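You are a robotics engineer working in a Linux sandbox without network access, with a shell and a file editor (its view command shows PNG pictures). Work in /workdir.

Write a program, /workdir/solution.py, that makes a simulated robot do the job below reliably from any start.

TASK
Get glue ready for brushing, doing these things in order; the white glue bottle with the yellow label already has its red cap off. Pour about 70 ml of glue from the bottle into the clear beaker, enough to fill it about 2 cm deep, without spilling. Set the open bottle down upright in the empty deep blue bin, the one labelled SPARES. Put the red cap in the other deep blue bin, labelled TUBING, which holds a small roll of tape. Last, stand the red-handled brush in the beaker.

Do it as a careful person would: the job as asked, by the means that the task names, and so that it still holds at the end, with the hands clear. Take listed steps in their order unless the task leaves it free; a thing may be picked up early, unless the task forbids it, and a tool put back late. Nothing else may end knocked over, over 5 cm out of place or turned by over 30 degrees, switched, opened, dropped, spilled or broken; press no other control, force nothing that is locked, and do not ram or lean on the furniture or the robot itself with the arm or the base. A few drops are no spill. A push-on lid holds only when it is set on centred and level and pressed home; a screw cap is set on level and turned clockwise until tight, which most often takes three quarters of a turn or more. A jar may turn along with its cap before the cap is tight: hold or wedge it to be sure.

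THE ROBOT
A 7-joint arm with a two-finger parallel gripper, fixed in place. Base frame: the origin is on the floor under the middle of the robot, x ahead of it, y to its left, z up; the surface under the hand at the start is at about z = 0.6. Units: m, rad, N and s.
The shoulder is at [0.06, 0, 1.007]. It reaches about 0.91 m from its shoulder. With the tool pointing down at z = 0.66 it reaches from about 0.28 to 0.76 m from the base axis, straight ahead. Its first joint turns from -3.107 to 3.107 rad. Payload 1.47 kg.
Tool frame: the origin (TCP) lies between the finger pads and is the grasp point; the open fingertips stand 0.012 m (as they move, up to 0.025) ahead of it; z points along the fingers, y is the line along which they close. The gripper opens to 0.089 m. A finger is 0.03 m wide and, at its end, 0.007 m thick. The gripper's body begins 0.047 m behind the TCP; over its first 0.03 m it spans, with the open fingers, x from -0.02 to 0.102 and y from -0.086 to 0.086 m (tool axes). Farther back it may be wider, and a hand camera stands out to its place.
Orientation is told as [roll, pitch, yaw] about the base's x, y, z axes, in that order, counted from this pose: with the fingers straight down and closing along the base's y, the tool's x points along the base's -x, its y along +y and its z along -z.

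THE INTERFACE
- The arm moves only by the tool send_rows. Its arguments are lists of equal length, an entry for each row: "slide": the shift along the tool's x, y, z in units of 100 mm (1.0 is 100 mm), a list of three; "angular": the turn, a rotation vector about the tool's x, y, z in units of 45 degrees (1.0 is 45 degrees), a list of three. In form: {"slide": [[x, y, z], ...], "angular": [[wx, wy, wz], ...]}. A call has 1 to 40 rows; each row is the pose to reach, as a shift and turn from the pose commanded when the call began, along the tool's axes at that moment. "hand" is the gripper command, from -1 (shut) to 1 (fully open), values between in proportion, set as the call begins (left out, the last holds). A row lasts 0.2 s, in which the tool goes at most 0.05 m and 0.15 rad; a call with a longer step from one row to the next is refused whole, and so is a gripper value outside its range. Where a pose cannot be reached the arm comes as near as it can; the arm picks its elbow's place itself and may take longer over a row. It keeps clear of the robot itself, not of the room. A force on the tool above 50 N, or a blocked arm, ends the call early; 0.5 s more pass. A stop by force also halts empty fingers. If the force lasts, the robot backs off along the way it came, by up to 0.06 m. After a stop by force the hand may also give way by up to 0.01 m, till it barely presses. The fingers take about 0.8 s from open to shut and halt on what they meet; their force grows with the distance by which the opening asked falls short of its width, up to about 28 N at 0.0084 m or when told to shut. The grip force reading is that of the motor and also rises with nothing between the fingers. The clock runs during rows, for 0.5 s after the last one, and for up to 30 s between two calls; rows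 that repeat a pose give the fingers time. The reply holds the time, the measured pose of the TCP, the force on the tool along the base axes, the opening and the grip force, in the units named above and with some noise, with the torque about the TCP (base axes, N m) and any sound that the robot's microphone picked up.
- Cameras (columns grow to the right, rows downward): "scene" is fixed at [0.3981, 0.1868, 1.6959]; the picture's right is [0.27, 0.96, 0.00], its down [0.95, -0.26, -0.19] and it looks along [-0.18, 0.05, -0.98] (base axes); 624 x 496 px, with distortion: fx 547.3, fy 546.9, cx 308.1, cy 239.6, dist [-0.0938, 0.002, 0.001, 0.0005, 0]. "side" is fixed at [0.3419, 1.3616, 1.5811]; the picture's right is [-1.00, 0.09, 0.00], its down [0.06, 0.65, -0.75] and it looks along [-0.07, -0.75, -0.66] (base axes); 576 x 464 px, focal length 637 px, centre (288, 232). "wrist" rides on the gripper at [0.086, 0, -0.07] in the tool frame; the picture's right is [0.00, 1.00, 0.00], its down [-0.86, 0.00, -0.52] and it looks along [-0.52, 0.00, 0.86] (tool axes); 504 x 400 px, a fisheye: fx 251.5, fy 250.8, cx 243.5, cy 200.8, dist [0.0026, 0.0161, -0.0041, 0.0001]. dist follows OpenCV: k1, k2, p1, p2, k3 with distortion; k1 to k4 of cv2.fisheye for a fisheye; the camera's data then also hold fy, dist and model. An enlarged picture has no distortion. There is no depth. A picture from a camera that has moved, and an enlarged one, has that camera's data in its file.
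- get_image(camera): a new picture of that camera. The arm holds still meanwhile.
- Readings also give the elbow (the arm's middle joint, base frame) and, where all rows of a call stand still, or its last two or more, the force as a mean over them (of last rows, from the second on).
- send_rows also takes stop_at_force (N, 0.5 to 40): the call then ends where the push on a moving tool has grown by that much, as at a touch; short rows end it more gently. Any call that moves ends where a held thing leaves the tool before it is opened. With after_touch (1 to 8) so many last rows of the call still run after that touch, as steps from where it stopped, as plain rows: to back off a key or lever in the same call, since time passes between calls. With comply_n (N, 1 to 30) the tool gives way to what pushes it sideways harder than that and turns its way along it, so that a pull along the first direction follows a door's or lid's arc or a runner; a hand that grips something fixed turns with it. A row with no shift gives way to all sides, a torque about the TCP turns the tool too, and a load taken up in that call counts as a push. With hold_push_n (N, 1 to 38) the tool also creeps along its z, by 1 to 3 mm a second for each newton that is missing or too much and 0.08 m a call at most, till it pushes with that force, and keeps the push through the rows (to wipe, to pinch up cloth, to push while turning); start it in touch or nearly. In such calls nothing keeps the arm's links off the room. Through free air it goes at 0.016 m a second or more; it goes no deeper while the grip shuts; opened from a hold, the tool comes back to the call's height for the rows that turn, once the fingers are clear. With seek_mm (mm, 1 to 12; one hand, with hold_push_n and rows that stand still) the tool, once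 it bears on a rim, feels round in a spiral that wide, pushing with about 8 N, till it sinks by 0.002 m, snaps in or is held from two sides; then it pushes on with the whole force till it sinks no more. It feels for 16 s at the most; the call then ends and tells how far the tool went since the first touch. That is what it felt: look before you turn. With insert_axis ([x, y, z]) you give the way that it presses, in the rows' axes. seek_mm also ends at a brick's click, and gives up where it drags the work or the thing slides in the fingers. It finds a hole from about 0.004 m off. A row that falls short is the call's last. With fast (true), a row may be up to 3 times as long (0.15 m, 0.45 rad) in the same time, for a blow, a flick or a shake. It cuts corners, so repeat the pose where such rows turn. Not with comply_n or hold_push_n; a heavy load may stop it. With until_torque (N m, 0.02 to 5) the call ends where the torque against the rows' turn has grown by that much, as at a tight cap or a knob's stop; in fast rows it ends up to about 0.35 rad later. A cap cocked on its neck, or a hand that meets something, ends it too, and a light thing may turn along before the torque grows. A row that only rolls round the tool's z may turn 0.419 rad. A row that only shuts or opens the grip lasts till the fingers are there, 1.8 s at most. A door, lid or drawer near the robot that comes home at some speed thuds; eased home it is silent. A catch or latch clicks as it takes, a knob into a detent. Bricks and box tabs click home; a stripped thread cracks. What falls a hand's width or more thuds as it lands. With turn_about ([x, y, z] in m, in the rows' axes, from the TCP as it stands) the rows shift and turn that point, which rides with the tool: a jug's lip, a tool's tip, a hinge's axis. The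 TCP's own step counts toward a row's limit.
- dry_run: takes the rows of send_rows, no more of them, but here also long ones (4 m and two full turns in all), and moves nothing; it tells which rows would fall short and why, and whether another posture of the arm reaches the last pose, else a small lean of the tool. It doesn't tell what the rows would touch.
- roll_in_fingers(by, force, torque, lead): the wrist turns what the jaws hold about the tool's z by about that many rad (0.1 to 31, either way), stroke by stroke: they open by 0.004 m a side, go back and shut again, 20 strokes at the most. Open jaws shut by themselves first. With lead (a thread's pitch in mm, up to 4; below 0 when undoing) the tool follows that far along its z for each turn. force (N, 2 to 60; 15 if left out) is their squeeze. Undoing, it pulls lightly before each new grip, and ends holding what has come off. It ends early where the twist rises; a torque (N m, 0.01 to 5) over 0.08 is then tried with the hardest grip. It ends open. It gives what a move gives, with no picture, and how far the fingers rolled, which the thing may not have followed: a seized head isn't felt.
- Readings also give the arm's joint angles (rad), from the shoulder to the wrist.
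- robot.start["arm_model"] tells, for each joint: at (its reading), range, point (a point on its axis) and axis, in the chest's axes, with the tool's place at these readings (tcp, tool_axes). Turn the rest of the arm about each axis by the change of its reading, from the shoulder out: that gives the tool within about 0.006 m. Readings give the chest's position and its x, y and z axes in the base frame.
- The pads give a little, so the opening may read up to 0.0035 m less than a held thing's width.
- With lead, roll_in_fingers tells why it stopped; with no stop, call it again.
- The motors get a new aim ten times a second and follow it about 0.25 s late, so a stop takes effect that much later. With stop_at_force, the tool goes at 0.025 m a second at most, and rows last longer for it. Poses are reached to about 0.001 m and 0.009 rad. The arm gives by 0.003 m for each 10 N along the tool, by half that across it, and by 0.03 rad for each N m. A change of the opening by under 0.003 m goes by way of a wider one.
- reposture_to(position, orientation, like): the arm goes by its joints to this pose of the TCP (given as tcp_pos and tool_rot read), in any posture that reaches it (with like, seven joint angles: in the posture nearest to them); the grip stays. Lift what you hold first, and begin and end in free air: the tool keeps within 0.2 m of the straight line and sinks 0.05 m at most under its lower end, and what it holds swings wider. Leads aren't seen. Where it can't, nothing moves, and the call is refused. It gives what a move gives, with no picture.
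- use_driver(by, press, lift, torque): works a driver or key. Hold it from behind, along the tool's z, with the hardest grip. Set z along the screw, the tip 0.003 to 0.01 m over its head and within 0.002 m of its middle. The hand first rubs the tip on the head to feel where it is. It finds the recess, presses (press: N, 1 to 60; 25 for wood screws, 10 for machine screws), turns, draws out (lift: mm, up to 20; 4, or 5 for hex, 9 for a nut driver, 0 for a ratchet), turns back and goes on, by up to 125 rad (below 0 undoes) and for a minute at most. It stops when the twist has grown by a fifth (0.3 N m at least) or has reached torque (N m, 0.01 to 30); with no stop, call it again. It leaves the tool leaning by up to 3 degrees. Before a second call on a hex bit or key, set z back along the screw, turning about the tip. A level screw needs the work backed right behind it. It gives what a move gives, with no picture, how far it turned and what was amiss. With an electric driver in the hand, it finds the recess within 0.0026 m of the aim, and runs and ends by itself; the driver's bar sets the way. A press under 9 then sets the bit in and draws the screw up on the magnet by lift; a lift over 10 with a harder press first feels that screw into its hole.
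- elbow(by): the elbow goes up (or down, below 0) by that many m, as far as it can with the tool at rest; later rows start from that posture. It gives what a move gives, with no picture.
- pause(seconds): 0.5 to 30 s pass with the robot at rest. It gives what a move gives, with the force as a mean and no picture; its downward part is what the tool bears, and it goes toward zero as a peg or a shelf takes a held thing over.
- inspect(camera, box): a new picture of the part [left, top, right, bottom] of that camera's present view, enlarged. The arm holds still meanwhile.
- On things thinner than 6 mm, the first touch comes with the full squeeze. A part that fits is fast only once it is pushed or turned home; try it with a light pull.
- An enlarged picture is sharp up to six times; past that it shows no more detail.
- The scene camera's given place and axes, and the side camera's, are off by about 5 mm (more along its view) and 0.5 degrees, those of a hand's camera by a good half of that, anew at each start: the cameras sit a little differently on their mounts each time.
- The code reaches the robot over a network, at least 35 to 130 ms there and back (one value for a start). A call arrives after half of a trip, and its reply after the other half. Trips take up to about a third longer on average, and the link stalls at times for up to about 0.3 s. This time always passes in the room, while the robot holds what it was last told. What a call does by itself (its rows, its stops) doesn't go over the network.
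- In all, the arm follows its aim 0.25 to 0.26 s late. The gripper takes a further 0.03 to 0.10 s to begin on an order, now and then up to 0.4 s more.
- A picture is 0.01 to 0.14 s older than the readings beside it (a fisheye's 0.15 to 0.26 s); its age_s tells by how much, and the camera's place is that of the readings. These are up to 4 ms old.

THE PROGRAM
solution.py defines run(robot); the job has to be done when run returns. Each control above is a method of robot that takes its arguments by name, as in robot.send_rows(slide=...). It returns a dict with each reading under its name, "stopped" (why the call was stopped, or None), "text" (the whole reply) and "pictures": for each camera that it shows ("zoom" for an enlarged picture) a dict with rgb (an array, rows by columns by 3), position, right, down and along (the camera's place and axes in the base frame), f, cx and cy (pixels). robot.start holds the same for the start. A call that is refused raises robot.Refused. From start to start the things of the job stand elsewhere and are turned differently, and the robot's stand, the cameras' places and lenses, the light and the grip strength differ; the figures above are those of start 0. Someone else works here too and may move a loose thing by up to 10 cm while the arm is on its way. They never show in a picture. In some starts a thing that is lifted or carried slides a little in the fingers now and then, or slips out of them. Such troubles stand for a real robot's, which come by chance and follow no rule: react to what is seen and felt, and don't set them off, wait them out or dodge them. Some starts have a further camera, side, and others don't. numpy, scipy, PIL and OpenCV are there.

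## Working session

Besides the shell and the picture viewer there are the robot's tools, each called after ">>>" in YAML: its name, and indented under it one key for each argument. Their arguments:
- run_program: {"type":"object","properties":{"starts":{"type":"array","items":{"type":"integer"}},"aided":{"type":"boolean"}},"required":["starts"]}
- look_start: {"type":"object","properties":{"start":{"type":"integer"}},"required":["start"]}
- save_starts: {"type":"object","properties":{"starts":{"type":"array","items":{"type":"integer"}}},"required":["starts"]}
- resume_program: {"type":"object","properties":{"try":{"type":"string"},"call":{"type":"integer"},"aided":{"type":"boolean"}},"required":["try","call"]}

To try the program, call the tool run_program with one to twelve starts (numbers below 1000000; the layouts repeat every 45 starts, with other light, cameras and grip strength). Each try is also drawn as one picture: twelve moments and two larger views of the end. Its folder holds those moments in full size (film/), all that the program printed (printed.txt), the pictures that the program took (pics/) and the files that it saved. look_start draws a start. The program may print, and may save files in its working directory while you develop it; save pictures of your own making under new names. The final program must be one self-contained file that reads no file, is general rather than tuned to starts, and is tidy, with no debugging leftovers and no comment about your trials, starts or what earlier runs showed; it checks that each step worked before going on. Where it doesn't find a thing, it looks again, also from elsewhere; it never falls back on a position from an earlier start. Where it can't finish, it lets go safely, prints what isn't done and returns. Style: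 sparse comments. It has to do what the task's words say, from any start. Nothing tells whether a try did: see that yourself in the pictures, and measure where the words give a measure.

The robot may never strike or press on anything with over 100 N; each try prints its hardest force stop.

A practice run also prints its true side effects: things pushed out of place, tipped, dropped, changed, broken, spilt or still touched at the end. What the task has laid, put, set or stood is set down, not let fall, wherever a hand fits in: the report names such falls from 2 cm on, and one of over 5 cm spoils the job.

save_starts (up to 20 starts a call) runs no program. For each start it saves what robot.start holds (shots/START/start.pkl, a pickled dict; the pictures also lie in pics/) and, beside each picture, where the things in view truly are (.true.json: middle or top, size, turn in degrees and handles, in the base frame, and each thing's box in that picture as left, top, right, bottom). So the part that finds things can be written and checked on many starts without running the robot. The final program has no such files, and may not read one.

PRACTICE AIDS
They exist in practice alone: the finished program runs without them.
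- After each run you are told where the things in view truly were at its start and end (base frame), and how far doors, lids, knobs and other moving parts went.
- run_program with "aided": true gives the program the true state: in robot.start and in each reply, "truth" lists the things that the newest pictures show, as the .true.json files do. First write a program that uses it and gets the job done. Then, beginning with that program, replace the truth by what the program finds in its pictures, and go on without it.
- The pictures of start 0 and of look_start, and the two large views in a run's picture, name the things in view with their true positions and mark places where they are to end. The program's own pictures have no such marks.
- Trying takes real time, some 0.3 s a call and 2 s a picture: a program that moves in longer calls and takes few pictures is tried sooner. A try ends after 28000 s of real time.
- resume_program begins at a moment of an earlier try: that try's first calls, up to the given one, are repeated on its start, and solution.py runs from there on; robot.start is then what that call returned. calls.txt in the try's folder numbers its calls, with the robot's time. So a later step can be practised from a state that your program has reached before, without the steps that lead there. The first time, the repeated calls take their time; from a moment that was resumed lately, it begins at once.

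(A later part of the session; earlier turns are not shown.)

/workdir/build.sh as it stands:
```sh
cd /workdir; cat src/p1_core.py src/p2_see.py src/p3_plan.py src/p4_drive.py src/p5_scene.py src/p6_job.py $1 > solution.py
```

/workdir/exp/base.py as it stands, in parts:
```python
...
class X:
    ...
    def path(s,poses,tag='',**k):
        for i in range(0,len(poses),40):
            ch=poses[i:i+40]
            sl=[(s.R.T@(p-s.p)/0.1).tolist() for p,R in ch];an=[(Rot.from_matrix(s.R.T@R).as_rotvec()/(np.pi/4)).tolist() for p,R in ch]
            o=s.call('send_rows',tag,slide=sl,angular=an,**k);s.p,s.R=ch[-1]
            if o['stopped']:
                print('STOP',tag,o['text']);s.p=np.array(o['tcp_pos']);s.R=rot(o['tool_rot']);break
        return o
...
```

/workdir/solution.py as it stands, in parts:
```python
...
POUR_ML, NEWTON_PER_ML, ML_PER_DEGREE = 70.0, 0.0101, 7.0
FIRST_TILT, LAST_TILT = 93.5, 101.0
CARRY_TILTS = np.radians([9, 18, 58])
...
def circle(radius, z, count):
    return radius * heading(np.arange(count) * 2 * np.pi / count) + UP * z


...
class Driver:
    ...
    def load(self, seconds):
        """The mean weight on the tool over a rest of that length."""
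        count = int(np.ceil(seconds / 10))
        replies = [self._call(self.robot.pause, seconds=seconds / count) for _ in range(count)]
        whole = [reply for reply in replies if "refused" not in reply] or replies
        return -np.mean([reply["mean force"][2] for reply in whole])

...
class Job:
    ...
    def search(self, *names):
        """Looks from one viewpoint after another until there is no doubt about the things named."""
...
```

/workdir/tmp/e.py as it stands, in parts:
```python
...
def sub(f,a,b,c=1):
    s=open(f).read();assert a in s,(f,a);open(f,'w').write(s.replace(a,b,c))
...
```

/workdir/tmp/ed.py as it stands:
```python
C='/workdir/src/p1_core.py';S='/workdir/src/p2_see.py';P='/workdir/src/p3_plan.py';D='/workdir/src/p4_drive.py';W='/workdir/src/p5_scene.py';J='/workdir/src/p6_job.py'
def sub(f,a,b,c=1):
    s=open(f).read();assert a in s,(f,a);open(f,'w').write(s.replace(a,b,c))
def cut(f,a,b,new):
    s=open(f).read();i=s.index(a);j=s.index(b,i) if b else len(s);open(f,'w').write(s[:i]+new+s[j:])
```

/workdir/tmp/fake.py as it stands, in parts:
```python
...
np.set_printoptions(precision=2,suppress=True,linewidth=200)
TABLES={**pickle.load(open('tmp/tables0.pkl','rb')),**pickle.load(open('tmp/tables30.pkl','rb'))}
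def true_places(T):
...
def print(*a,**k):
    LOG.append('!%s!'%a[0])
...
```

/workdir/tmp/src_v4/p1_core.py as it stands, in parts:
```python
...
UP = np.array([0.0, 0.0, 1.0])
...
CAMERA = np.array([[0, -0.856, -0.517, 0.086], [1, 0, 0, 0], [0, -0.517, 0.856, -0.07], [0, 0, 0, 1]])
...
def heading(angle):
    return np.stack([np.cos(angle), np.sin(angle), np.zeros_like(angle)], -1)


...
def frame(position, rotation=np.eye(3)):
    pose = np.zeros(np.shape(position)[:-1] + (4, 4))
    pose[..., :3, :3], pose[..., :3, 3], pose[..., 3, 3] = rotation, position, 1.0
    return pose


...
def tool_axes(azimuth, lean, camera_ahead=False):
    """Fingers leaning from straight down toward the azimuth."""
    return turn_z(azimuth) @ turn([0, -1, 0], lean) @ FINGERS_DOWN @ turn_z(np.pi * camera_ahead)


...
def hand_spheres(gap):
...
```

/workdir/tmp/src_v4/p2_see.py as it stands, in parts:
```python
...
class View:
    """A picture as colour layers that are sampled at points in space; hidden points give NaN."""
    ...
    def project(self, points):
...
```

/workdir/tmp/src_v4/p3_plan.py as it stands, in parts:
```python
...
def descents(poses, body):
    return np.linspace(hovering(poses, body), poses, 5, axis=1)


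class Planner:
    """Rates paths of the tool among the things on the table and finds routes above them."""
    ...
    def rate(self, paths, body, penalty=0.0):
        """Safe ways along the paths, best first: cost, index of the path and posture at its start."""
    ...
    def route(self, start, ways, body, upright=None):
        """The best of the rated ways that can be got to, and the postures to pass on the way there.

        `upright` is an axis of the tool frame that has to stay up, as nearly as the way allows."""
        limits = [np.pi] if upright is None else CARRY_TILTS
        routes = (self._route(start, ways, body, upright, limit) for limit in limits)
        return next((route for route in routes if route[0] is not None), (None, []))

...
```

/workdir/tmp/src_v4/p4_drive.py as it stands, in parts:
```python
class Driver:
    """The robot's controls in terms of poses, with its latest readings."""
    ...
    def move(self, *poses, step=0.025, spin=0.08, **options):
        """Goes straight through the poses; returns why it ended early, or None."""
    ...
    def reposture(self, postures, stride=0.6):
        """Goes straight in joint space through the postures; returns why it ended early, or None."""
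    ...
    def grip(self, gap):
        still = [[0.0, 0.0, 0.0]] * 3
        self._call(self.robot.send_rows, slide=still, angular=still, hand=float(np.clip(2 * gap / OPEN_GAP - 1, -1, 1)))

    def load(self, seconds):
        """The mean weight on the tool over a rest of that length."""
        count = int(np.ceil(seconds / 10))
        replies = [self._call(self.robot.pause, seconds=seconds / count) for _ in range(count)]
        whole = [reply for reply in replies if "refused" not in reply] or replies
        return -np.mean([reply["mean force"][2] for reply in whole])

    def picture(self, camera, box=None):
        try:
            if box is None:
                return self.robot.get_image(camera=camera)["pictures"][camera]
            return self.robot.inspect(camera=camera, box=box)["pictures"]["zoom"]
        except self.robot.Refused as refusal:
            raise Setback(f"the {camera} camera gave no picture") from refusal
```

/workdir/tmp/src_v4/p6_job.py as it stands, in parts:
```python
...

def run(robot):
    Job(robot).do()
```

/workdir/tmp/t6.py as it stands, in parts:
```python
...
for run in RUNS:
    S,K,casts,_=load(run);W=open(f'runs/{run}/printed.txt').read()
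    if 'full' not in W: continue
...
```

View /workdir/tmp/m.png

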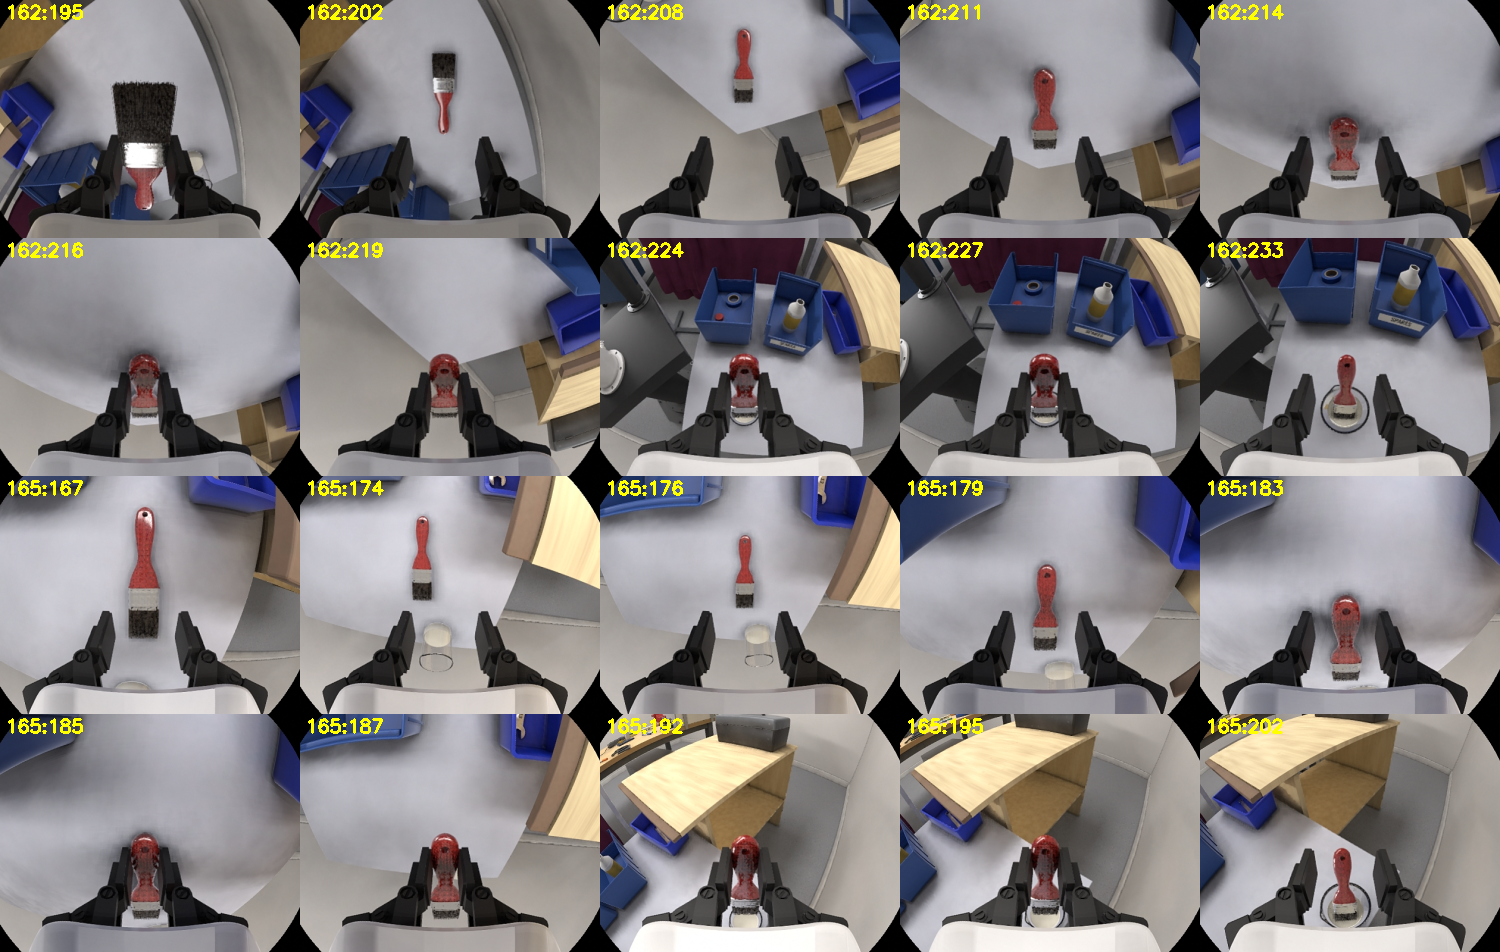

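View /workdir/tmp/depth036.png

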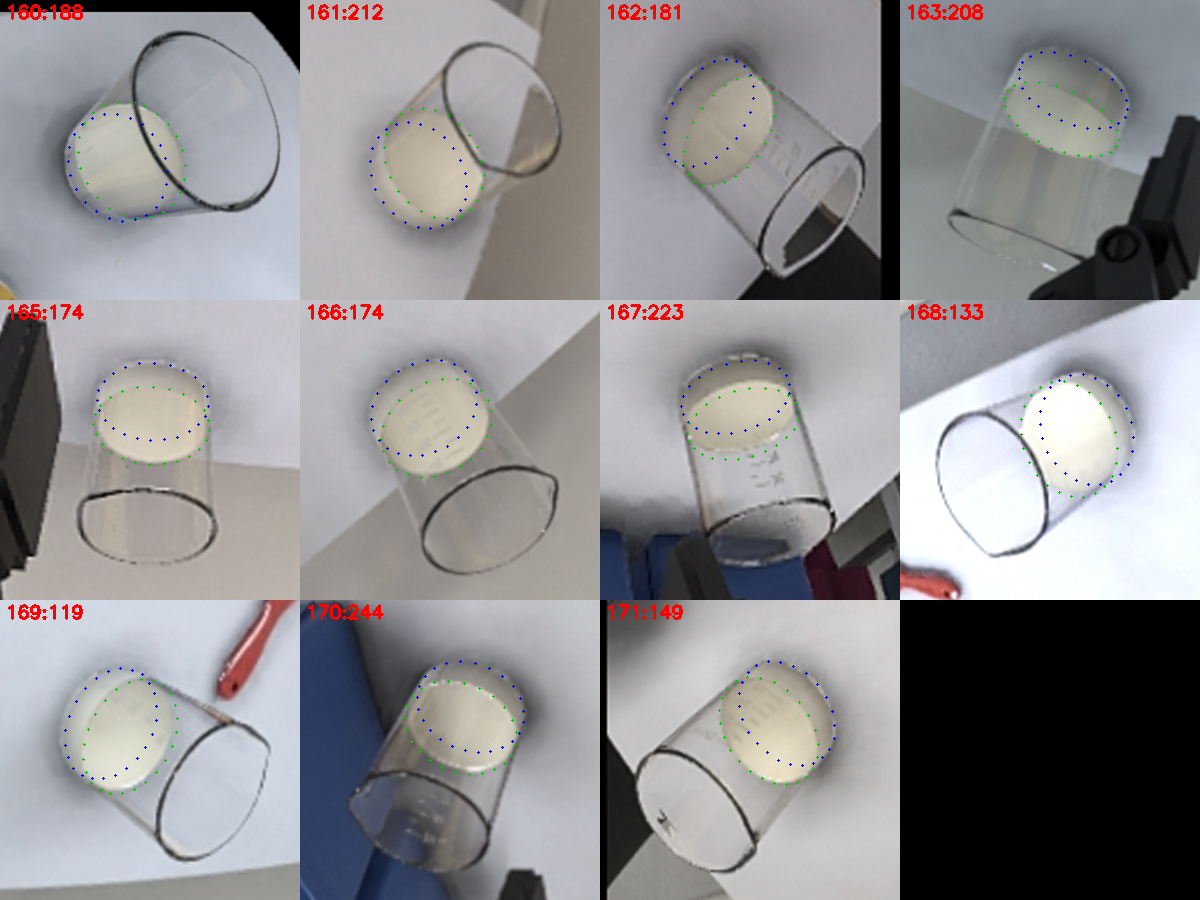

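```bash
cd /workdir && python3 - <<'EOF'
import json,glob
f=sorted(glob.glob('shots/*/pics/*scene.true.json'))[0]
t=json.load(open(f)); t=t if isinstance(t,list) else t.get('things',t)
print([x for x in t if 'beaker' in x['name'] or x['name']=='glue bottle'])
EOF
awk '{printf "%s:%s:%s ", $1,$2,substr($4,1,4)}' runs/036_start167/calls.txt | cut -c1-2600; echo; ls runs/036_start167/pics | grep png | tr '\n' ' '; grep -n "^class View" -A60 src/p2_see.py
```

```text
[{'name': 'glue bottle', 'centre': [0.342, 0.117, 0.666], 'size': [0.052, 0.052, 0.132], 'yaw': 20.0, 'tilt': 0, 'foot_top_z': [0.6, 0.732], 'box': [248, 312, 280, 341]}, {'name': 'lab beaker', 'centre': [0.279, 0.429, 0.647], 'size': [0.075, 0.071, 0.095], 'yaw': -130.0, 'tilt': 0, 'foot_top_z': [0.6, 0.695], 'box': [389, 230, 433, 273]}]
1:0.2:get_ 2:0.4:get_ 3:1.6:get_ 4:2.2:get_ 5:3.8:repo 6:5.8:repo 7:7.1:repo 8:7.2:get_ 9:8.7:get_ 10:11.0:repo 11:12.4:repo 12:13.8:repo 13:15.3:repo 14:16.6:repo 15:18.1:repo 16:18.1:get_ 17:19.3:get_ 18:20.7:repo 19:22.1:repo 20:23.4:repo 21:23.5:get_ 22:23.8:get_ 23:31.2:send 24:32.7:repo 25:34.0:repo 26:34.0:get_ 27:35.1:send 28:38.3:send 29:38.4:get_ 30:39.5:send 31:43.3:send 32:43.4:get_ 33:45.0:send 34:45.1:get_ 35:47.6:send 36:47.7:get_ 37:58.4:paus 38:68.9:paus 39:79.5:paus 40:90.1:paus 41:100.7:paus 42:111.2:paus 43:114.8:repo 44:115.9:repo 45:116.0:get_ 46:118.9:send 47:124.3:send 48:124.3:get_ 49:126.7:send 50:126.7:get_ 51:128.6:send 52:132.2:paus 53:133.4:send 54:137.0:paus 55:138.2:send 56:141.7:paus 57:142.7:send 58:146.3:paus 59:147.3:send 60:150.9:paus 61:156.9:send 62:167.4:paus 63:178.0:paus 64:188.6:paus 65:199.2:paus 66:209.8:paus 67:220.3:paus 68:223.3:send 69:223.4:get_ 70:225.9:send 71:226.0:get_ 72:227.9:send 73:231.5:paus 74:232.7:send 75:236.2:paus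 76:237.4:send 77:241.0:paus 78:242.0:send 79:245.6:paus 80:246.6:send 81:250.1:paus 82:256.1:send 83:266.7:paus 84:277.3:paus 85:287.9:paus 86:298.5:paus 87:309.0:paus 88:319.6:paus 89:324.0:send 90:325.8:repo 91:327.1:repo 92:328.5:repo 93:328.6:get_ 94:329.7:send 95:336.9:send 96:340.7:send 97:340.8:get_ 98:342.2:send 99:344.0:send 100:344.1:get_ 101:345.9:send 102:347.4:repo 103:348.8:repo 104:350.2:repo 105:350.3:get_ 106:351.4:send 107:358.0:send 108:358.1:get_ 109:359.1:send 110:363.1:send 111:363.2:get_ 112:364.8:send 113:364.9:get_ 114:367.3:send 115:367.4:get_ 116:369.1:repo 117:370.5:repo 118:371.8:repo 119:373.2:repo 120:374.6:repo 121:375.9:repo 122:376.0:get_ 123:377.1:send 124:384.3:send 125:387.8:send 126:389.2:send 127:391.4:send 128:391.5:get_ 129:391.7:get_ 130:391.9:get_ 131:393.7:send 132:396.1:repo 133:397.5:repo 134:397.6:get_ 135:399.4:send 136:406.0:send 137:406.1:get_ 138:407.1:send 139:410.9:send 140:411.0:get_ 141:412.8:send 142:412.9:get_ 143:415.0:send 144:416.4:send 145:416.4:get_ 146:416.7:get_ 147:418.6:repo 148:419.8:repo 149:419.9:get_ 150:420.6:get_ 151:422.9:send 152:424.5:repo 153:426.5:repo 154:426.6:get_ 155:428.4:send 156:434.8:send 157:434.9:get_ 158:435.9:send 159:439.9:send 160:440.0:get_ 161:441.6:send 162:441.7:get_ 163:443.9:send 164:444.0:get_ 165:446.5:repo 166:446.6:get_ 167:447.6:send 168:455.1:send 169:458.7:send 170:460.1:send 171:462.3:send 172:462.4:get_ 173:464.0:send 174:466.1:repo 175:467.5:repo 176:469.1:repo 177:470.6:repo 178:470.6:get_ 179:471.8:send 180:478.1:send 181:478.2:get_ 182:479.3:send 183:483.1:send 184:483.2:ge

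000_scene.png 000_side.png 000_wrist.png 001_scene.png 002_wrist.png 003_wrist.png 004_scene.png 008_wrist.png 009_scene.png 017_wrist.png 018_scene.png 022_wrist.png 023_scene.png 028_wrist.png 032_wrist.png 035_wrist.png 038_wrist.png 040_wrist.png 055_wrist.png 059_wrist.png 062_wrist.png 090_wrist.png 092_wrist.png 120_wrist.png 124_wrist.png 128_wrist.png 133_wrist.png 136_wrist.png 140_wrist.png 142_wrist.png 144_wrist.png 151_wrist.png 158_wrist.png 159_wrist.png 160_scene.png 164_wrist.png 167_wrist.png 170_wrist.png 173_wrist.png 176_wrist.png 177_scene.png 180_wrist.png 181_scene.png 185_wrist.png 188_wrist.png 191_wrist.png 193_wrist.png 196_wrist.png 198_wrist.png 204_wrist.png 211_wrist.png 214_wrist.png 217_wrist.png 219_wrist.png 220_scene.png 223_wrist.png 226_wrist.png 229_wrist.png 231_wrist.png 233_wrist.png 241_wrist.png 243_wrist.png 246_wrist.png 252_wrist.png 20:class View:
21-    """A picture as colour layers that are sampled at points in space; hidden points give NaN."""
22-
23-    def __init__(self, picture, cast):
24-        self.position = np.asarray(picture["position"])
25-        self.axes = np.array([picture[key] for key in ("right", "down", "along")])
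26-        self.focal = np.array([picture["f"], picture.get("fy", picture["f"])])
27-        self.centre = np.array([picture["cx"], picture["cy"]])
28-        self.dist = picture.get("dist")
29-        self.fisheye = picture.get("model") == "fisheye"
30-        log = np.log(cv2.GaussianBlur(picture["rgb"].astype(np.float32), (0, 0), 0.6) + 8)
31-        grey = log.mean(2)
32-        warm = log[..., 0] - log[..., 1] - cast[0]
33-        cool = log[..., 2] - log[..., 1] - cast[1]
34-        blue = ramp(-warm, 0.03, 0.1) * ramp(cool, 0.12, 0.24) * ramp(cool + 1.2 * warm, 0.36, 0.26)
35-        reddish = ramp(cool - 0.15 * warm, 0.12, 0.04) * ramp(cool + 0.3 * np.minimum(warm, 0.8), -0.14, -0.05)
36-        layers = {"grey": grey, "glow": log[..., 0], "blue": blue,
37-                  "rim": grey - 0.5 * (1 - blue) * np.maximum(grey - 3.8, 0) * 2,
38-                  "red": ramp(warm, 0.25, 0.6) * reddish, "pink": ramp(warm, 0.07, 0.25) * reddish,
39-                  "violet": ramp(cool, 0.3, 0.45) * ramp(cool + 1.2 * warm, 0.35, 0.5) * ramp(warm, 0.4, 0.3),
40-                  "yellow": ramp(-cool, 0.25, 0.5) * ramp(warm, 0.4, 0.3),
41-                  "white": ramp(np.abs(warm), 0.25, 0.15) * ramp(cool, 0.24, 0.14) * ramp(cool, -0.35, -0.25),
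42-                  "wood": ramp(-cool, 0.06, 0.14) * ramp(warm, 0.35, 0.25)}
43-        layers["edge_cos"], layers["edge_sin"] = edge_directions(log)
44-        self.layers = {name: layer.astype(np.float32) for name, layer in layers.items()}
45-        self.size = np.array(grey.shape[::-1])
46-        if self.fisheye:
47-            rows, columns = np.indices(grey.shape)
48-            self._blank(np.hypot(columns - self.centre[0], rows - self.centre[1]) > 1.05 * self.focal[0])
49-
50-    def _blank(self, mask):
51-        for layer in self.layers.values():
52-            layer[mask] = np.nan
53-
54-    def hide(self, solids):
55-        """Blanks what lies behind convex solids, each given by its corner points."""
56-        mask = np.zeros(self.size[::-1], np.uint8)
57-        for corners in solids:
58-            ahead = corners[(corners - self.position) @ self.axes[2] > 0.005]
59-            if len(ahead) > 2:
60-                pixels = np.clip(self.project(ahead), -5000, 5000).round().astype(np.int32)
61-                cv2.fillConvexPoly(mask, cv2.convexHull(pixels), 1)
62-        self._blank(cv2.dilate(mask, np.ones((9, 9), np.uint8)) > 0)
63-
64-    def project(self, points):
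65-        local = (points - self.position) @ self.axes.T
66-        depth = local[..., 2]
67-        off_axis = np.hypot(local[..., 0], local[..., 1]) + 1e-9
68-        if self.fisheye:
69-            angle = np.arctan2(off_axis, depth)
70-            radius = angle * np.polyval([*self.dist[::-1], 1.0], angle * angle)
71-        else:
72-            radius = off_axis / np.maximum(depth, 1e-3)
73-            if self.dist is not None:
74-                radius = radius * np.polyval([self.dist[1], self.dist[0], 1.0], np.minimum(radius * radius, 1.5))
75-        return local[..., :2] * (radius / off_axis)[..., None] * self.focal + self.centre
76-
77-    def sample(self, layer, points):
78-        return self._read(layer, self.project(points))
79-
80-    def _read(self, layer, pixels):
```

```bash
cd /workdir && python3 - <<'EOF'
import pickle
T={**pickle.load(open('tmp/tables0.pkl','rb')),**pickle.load(open('tmp/tables30.pkl','rb'))}[32]
open('exp/level.py','w').write('''

def run(robot):
    d = Driver(robot); table = np.array(%r)
    places = dict(beaker=np.array([.285, .387, 0]), spares=np.array([.143, .645, np.radians(135)]), tubing=np.array([.023, .525, np.radians(135)]), brush=np.array([.561, .508, np.radians(142)]))
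    pl = Planner(d.arm, table, places); d.grip(0.088); body = hand_spheres(0.088); c = np.array([.285, .387, .615])
    for el, azs in (12, range(0, 360, 10)), (30, range(0, 360, 10)):
        poses = []
        for az in np.radians(list(azs)):
            for lean in np.radians([25, 35, 45]):
                ax = tool_axes(az, lean, True); e = np.radians(el)
                cam = c - 0.19 * (heading(az) * np.cos(e) - UP * np.sin(e))
                p = frame(cam - ax @ CAMERA[:3, 3], ax)
                if p[2, 3] > 0.635: poses.append(p)
        paths = descents(np.array(poses), body)
        i, qs = pl.route(d.q, pl.rate(paths, body), body)
        if i is None: print('no way', el); continue
        d.reposture(qs); print(d.move(paths[i, -1], stop_at_force=5)); d.load(1)
        v = View(d.picture('wrist'), (0, 0)); m = v.project(c + UP * .03)
        d.picture('wrist', [int(m[0] - 85), int(m[1] - 85), int(m[0] + 85), int(m[1] + 85)])
        d.move(paths[i, 0])
''' % T.tolist())
EOF
bash build.sh exp/level.py
```

```text
(no output)
```

>>> resume_program:
  try: "036_start167"
  call: 128

```text
start 167: the program crashed; ended at 393 s after 1 calls; force stops 0; side effects: none; picture: runs/037_start167/film.png
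truly, at the start (base frame, m): glue bottle middle [0.332, 0.226, 0.666], turned 132.0 degrees; lab beaker middle [0.285, 0.386, 0.647], turned -82.0 degrees; shelf bin top [0.143, 0.645, 0.604], turned -135.0 degrees; glue bottle cap middle [0.223, 0.272, 0.608], turned -135.0 degrees; shelf bin top [0.023, 0.525, 0.604], turned -135.0 degrees; glue brush middle [0.561, 0.508, 0.606], turned 142.0 degrees
truly, at the end (base frame, m): glue bottle middle [0.136, 0.671, 0.67], turned -129.0 degrees; lab beaker middle [0.285, 0.386, 0.647], turned -82.0 degrees; shelf bin top [0.143, 0.645, 0.604], turned -135.0 degrees; glue bottle cap middle [0.013, 0.48, 0.612], turned -58.0 degrees; shelf bin top [0.023, 0.525, 0.604], turned -135.0 degrees; glue brush middle [0.561, 0.508, 0.606], turned 142.0 degrees; tubing bin middle [0.023, 0.525, 0.662], turned -135.0 degrees; insulating tape middle [-0.02, 0.567, 0.613], turned -135.0 degrees; spares bin middle [0.143, 0.645, 0.662], turned -135.0 degrees; maroon dust sheet middle [-0.18, 0.599, 0.67]
Traceback (most recent call last):
  File "solution.py", line 1783, in run
    paths = descents(np.array(poses), body)
  File "solution.py", line 852, in descents
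    return np.linspace(hovering(poses, body), poses, 5, axis=1)
                       ~~~~~~~~^^^^^^^^^^^^^
  File "solution.py", line 845, in hovering
    lowest = (carry(poses, body[:, :3])[..., 2] - body[:, 3]).min(-1)
              ~~~~~^^^^^^^^^^^^^^^^^^^^
  File "solution.py", line 116, in carry
    return points @ np.swapaxes(pose[..., :3, :3], -1, -2) + pose[..., None, :3, 3]
                                ~~~~^^^^^^^^^^^^^
IndexError: too many indices for array: array is 1-dimensional, but 2 were indexed
```

```bash
cd /workdir && bash build.sh && cmp solution.py tmp/final_v4.py; ls runs/037_start167/pics
```

```text
162_wrist.json
162_wrist.png
```

```bash
cd /workdir && sed -i 's/tool_axes(az, lean, True)/tool_axes(az, lean, False)/' exp/level.py && bash build.sh exp/level.py
```

```text
(no output)
```

>>> resume_program:
  try: "036_start167"
  call: 128

```text
start 167: the program ran to its end; ended at 418 s after 16 calls; force stops 0; side effects: none; picture: runs/038_start167/film.png
truly, at the start (base frame, m): glue bottle middle [0.332, 0.226, 0.666], turned 132.0 degrees; lab beaker middle [0.285, 0.386, 0.647], turned -82.0 degrees; shelf bin top [0.143, 0.645, 0.604], turned -135.0 degrees; glue bottle cap middle [0.223, 0.272, 0.608], turned -135.0 degrees; shelf bin top [0.023, 0.525, 0.604], turned -135.0 degrees; glue brush middle [0.561, 0.508, 0.606], turned 142.0 degrees
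truly, at the end (base frame, m): glue bottle middle [0.136, 0.671, 0.67], turned -129.0 degrees; lab beaker middle [0.285, 0.386, 0.647], turned -82.0 degrees; shelf bin top [0.143, 0.645, 0.604], turned -135.0 degrees; glue bottle cap middle [0.013, 0.48, 0.612], turned -58.0 degrees; shelf bin top [0.023, 0.525, 0.604], turned -135.0 degrees; glue brush middle [0.561, 0.508, 0.606], turned 142.0 degrees; spares bin middle [0.143, 0.645, 0.662], turned -135.0 degrees; tubing bin middle [0.023, 0.525, 0.662], turned -135.0 degrees; insulating tape middle [-0.02, 0.567, 0.613], turned -135.0 degrees; spanner middle [0.313, 0.801, 0.608], turned -47.0 degrees; blue parts bin middle [0.301, 0.81, 0.637], turned -124.0 degrees
None
None
```

```bash
cd /workdir && bash build.sh && cmp solution.py tmp/final_v4.py; cat > tmp/t63.py <<'EOF'
import sys,glob,json,numpy as np,cv2
sys.path.insert(0,'/workdir');import solution as s
T=[]
for f in sorted(glob.glob('runs/038_start167/pics/*_zoom.png')):
    p=json.load(open(f[:-4]+'.json'));im=cv2.imread(f);p['rgb']=im[...,::-1].copy();v=s.View(p,(0,0));k=760/im.shape[0];im=cv2.resize(im,None,fx=k,fy=k,interpolation=cv2.INTER_CUBIC)
    c=np.array([.285,.3863,.6])
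    for z,r,col in (0,.0355,(255,0,0)),(.02,.034,(0,160,0)),(.095,.0355,(0,0,255)):
        for q in v.project(c+s.circle(r,z,36)): cv2.circle(im,tuple(((q+.5)*k-.5).round().astype(int)),1,col,-1)
    T.append(im)
cv2.imwrite('tmp/m.png',np.hstack(T))
EOF
python3 tmp/t63.py
```

```text
(no output)
```

View /workdir/tmp/m.png

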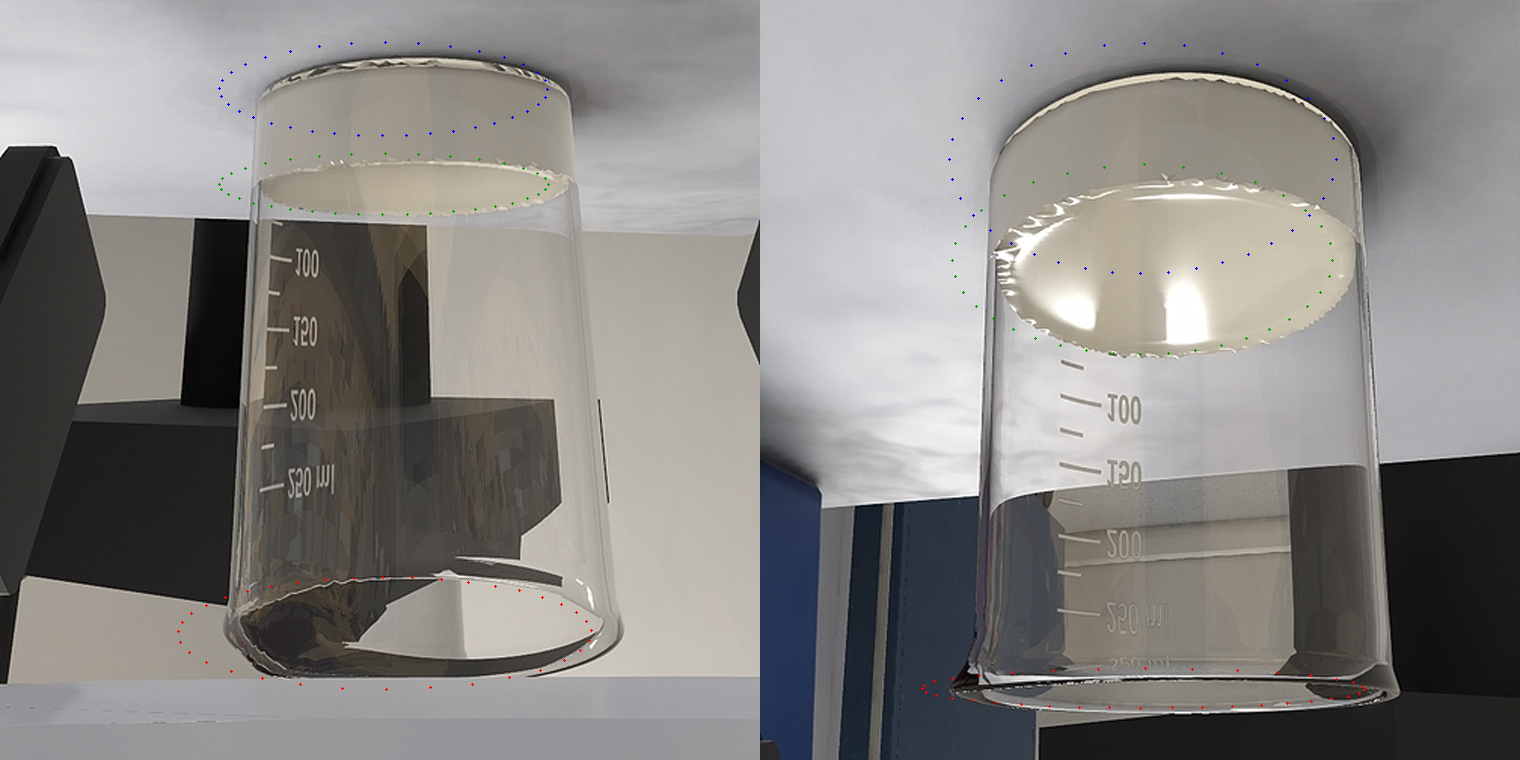

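```bash
cd /workdir && cat > tmp/t64.py <<'EOF'
import pickle,glob,numpy as np
sd=[]
for f in sorted(glob.glob('runs/0[12]*/log.pkl')):
    if 'FIRST_TILT, LAST_TILT = 93.5' not in open(f.replace('log.pkl','solution.py')).read(): continue
    C=[l for l in pickle.load(open(f,'rb')) if l['kind']=='call'];G=[];cur=[]
    for l in C:
        if l['name']=='pause' and l['args']['seconds']>=9: cur.append(-l['reply']['mean force'][2])
        elif cur: G.append(cur);cur=[]
    if len(G)<2: continue
    w=np.array([np.mean(g) for g in G]);sd+=[np.var(g,ddof=1)/len(g) for g in G if len(g)>1]
    print(f[5:-8],len(G[0]),np.round((w[0]-w[1:])/0.0101).astype(int).tolist(),end=' | ')
print('\nsd of one weighing, ml',np.sqrt(np.mean(sd))/0.0101)
for d in sorted(glob.glob('runs/0[23]*_start1[0-9][0-9]')):
    import re
    t=open(d+'/printed.txt').read();m=re.search(r'Poured (\d+)',t)
    L=[l.split() for l in open(d+'/calls.txt')];T=[float(l[1]) for l in L if l[0].isdigit()]
    n=sum(1 for l,a,b in zip(L[1:],T,T[1:]) if l[3]=='pause' and b-a>9.9)
    if m: print(d[-3:],n//6-1,m[1],end=' | ')
EOF
python3 tmp/t64.py
```

```text
sd of one weighing, ml nan
100 3 68 | 101 2 71 | 102 1 65 | 103 1 69 | 104 2 69 | 105 1 67 | 106 1 71 | 107 1 69 | 108 1 65 | 109 2 81 | 110 1 68 | 111 2 75 | 112 2 70 | 113 1 71 | 114 1 64 | 115 1 70 | 116 3 75 | 117 1 70 | 118 1 69 | 119 1 67 | 120 1 70 | 121 1 71 | 122 1 71 | 123 2 68 | 124 3 77 | 125 2 74 | 126 1 65 | 127 1 65 | 128 1 69 | 129 1 69 | 130 1 70 | 131 1 72 | 132 1 65 | 133 2 70 | 134 2 71 | 135 1 69 | 136 2 69 | 137 1 72 | 138 1 72 | 139 2 67 | 140 1 73 | 141 3 79 | 142 1 67 | 143 1 70 | 144 2 71 | 145 1 64 | 146 1 69 | 147 1 67 | 148 2 66 | 149 1 66 | 150 3 64 | 151 1 66 | 152 1 67 | 153 2 64 | 154 1 76 | 155 3 68 | 156 2 73 | 157 2 65 | 158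 1 65 | 159 2 74 | 160 2 69 | 161 3 68 | 162 2 67 | 163 2 76 | 164 1 70 | 165 1 71 | 166 1 70 | 167 2 63 | 168 1 69 | 169 1 70 | 170 2 75 | 171 1 66 | 
numpy/_core/fromnumeric.py:3860: RuntimeWarning: Mean of empty slice.
  return _methods._mean(a, axis=axis, dtype=dtype,
numpy/_core/_methods.py:144: RuntimeWarning: invalid value encountered in scalar divide
  ret = ret.dtype.type(ret / rcount)
```

```bash
cd /workdir && cat > tmp/t64.py <<'EOF'
import pickle,glob,numpy as np,re
sd=[]
for f in sorted(glob.glob('runs/0*/log.pkl')):
    s=open(f.replace('log.pkl','solution.py')).read();m=re.search(r'FIRST_TILT, LAST_TILT = ([\d.]+)',s)
    try: C=[l for l in pickle.load(open(f,'rb')) if l['kind']=='call']
    except Exception: continue
    G=[];cur=[]
    for l in C:
        if l['name']=='pause' and l['args']['seconds']>=9: cur.append((-l['reply']['mean force'][2],l['args']['seconds']))
        elif cur: G.append(np.array(cur));cur=[]
    if len(G)<2: continue
    w=np.array([g[:,0].mean() for g in G]);sd+=[np.var(g[:,0],ddof=1)*g[0,1]/60 for g in G if len(g)>1]
    if len(G)>2: print(f[5:-8].replace('_start',':'),m and m[1],np.round((w[0]-w[1:])/0.0101).astype(int).tolist(),end=' | ')
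print('\nsd of one 60 s weighing, ml',np.sqrt(np.mean(sd))/0.0101,len(sd))
EOF
python3 tmp/t64.py 2>&1 | cut -c1-3000
```

```text
007:0 None [49, 71, 70] | 007:24 None [48, 71, 67] | 008:11 None [36, 59, 65, 71] | 008:13 None [30, 34, 58, 61, 69, 67] | 008:2 None [56, 67, 73] | 008:21 None [45, 50, 71, 69] | 008:26 None [44, 49, 68, 71] | 008:35 None [67, 61] | 008:7 None [60, 76, 69] | 008:9 None [56, 66, 73] | 010:13 91.5 [62, 58, 70] | 010:21 91.5 [51, 69] | 010:3 91.5 [53, 62, 67] | 011:1 91.5 [58, 64] | 011:10 91.5 [37, 61, 76] | 011:12 91.5 [51, 62, 69] | 011:14 91.5 [49, 65] | 011:15 91.5 [55, 74] | 011:16 91.5 [60, 74] | 011:17 91.5 [59, 57] | 011:19 91.5 [53, 60, 63, 61, 63, 62, 61, 63, 62, 61, 61, 62, 63, 65, 70] | 011:4 91.5 [52, 57] | 011:5 91.5 [50, 68] | 011:6 91.5 [52, 61, 59, 66] | 019:20 93.0 [55, 74] | 019:22 93.0 [49, 71] | 019:23 93.0 [56, 65] | 019:25 93.0 [46, 68] | 019:29 93.0 [53, 70] | 019:32 93.0 [59, 70] | 019:6 93.0 [45, 48, 64] | 019:8 93.0 [46, 70] | 021:34 93.0 [53, 56, 82] | 021:37 93.0 [63, 75] | 021:39 93.0 [60, 61, 61, 62, 72] | 021:40 93.0 [61, 61, 61, 77] | 021:41 93.0 [64, 66] | 021:44 93.0 [49, 67] | 021:52 93.0 [62, 69] | 021:71 93.0 [51, 65] | 
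sd of one 60 s weighing, ml 1.9678050036992876 125
```

```bash
cd /workdir && cat tmp/ed.py > tmp/e.py; cat >> tmp/e.py <<'EOF'
sub(J,"        return self.poured > POUR_ML - 7\n","        return self.poured > POUR_ML - (4 if self.steepest < LAST_TILT else 7)\n")
EOF
python3 tmp/e.py && bash build.sh && diff solution.py tmp/final_v4.py; awk 'length>120' solution.py; grep -nE "pickle|open\(|LOG|truth" solution.py; OMP_NUM_THREADS=1 python3 tmp/fake.py '[40]'; cp solution.py tmp/final_v5.py
```

```text
1651c1651
<         return self.poured > POUR_ML - (4 if self.steepest < LAST_TILT else 7)
---
>         return self.poured > POUR_ML - 7
40 None(141,113,0.62) bott(61,166,0.56) bottle L25 T4 [135   0  45   0] beak(22,73,0.50) !Poured 80 ml by weight.! T2 spar(21,136,0.41) cap(69,85,0.25) cap L15 tubi(9,64,0.18) brus(30,144,0.54) brush L0 tabl(70,141,0.63) brus(48,153,0.58) brush L24 [2] beak(49,166,0.69) !All four steps are done.! n109 t9
```

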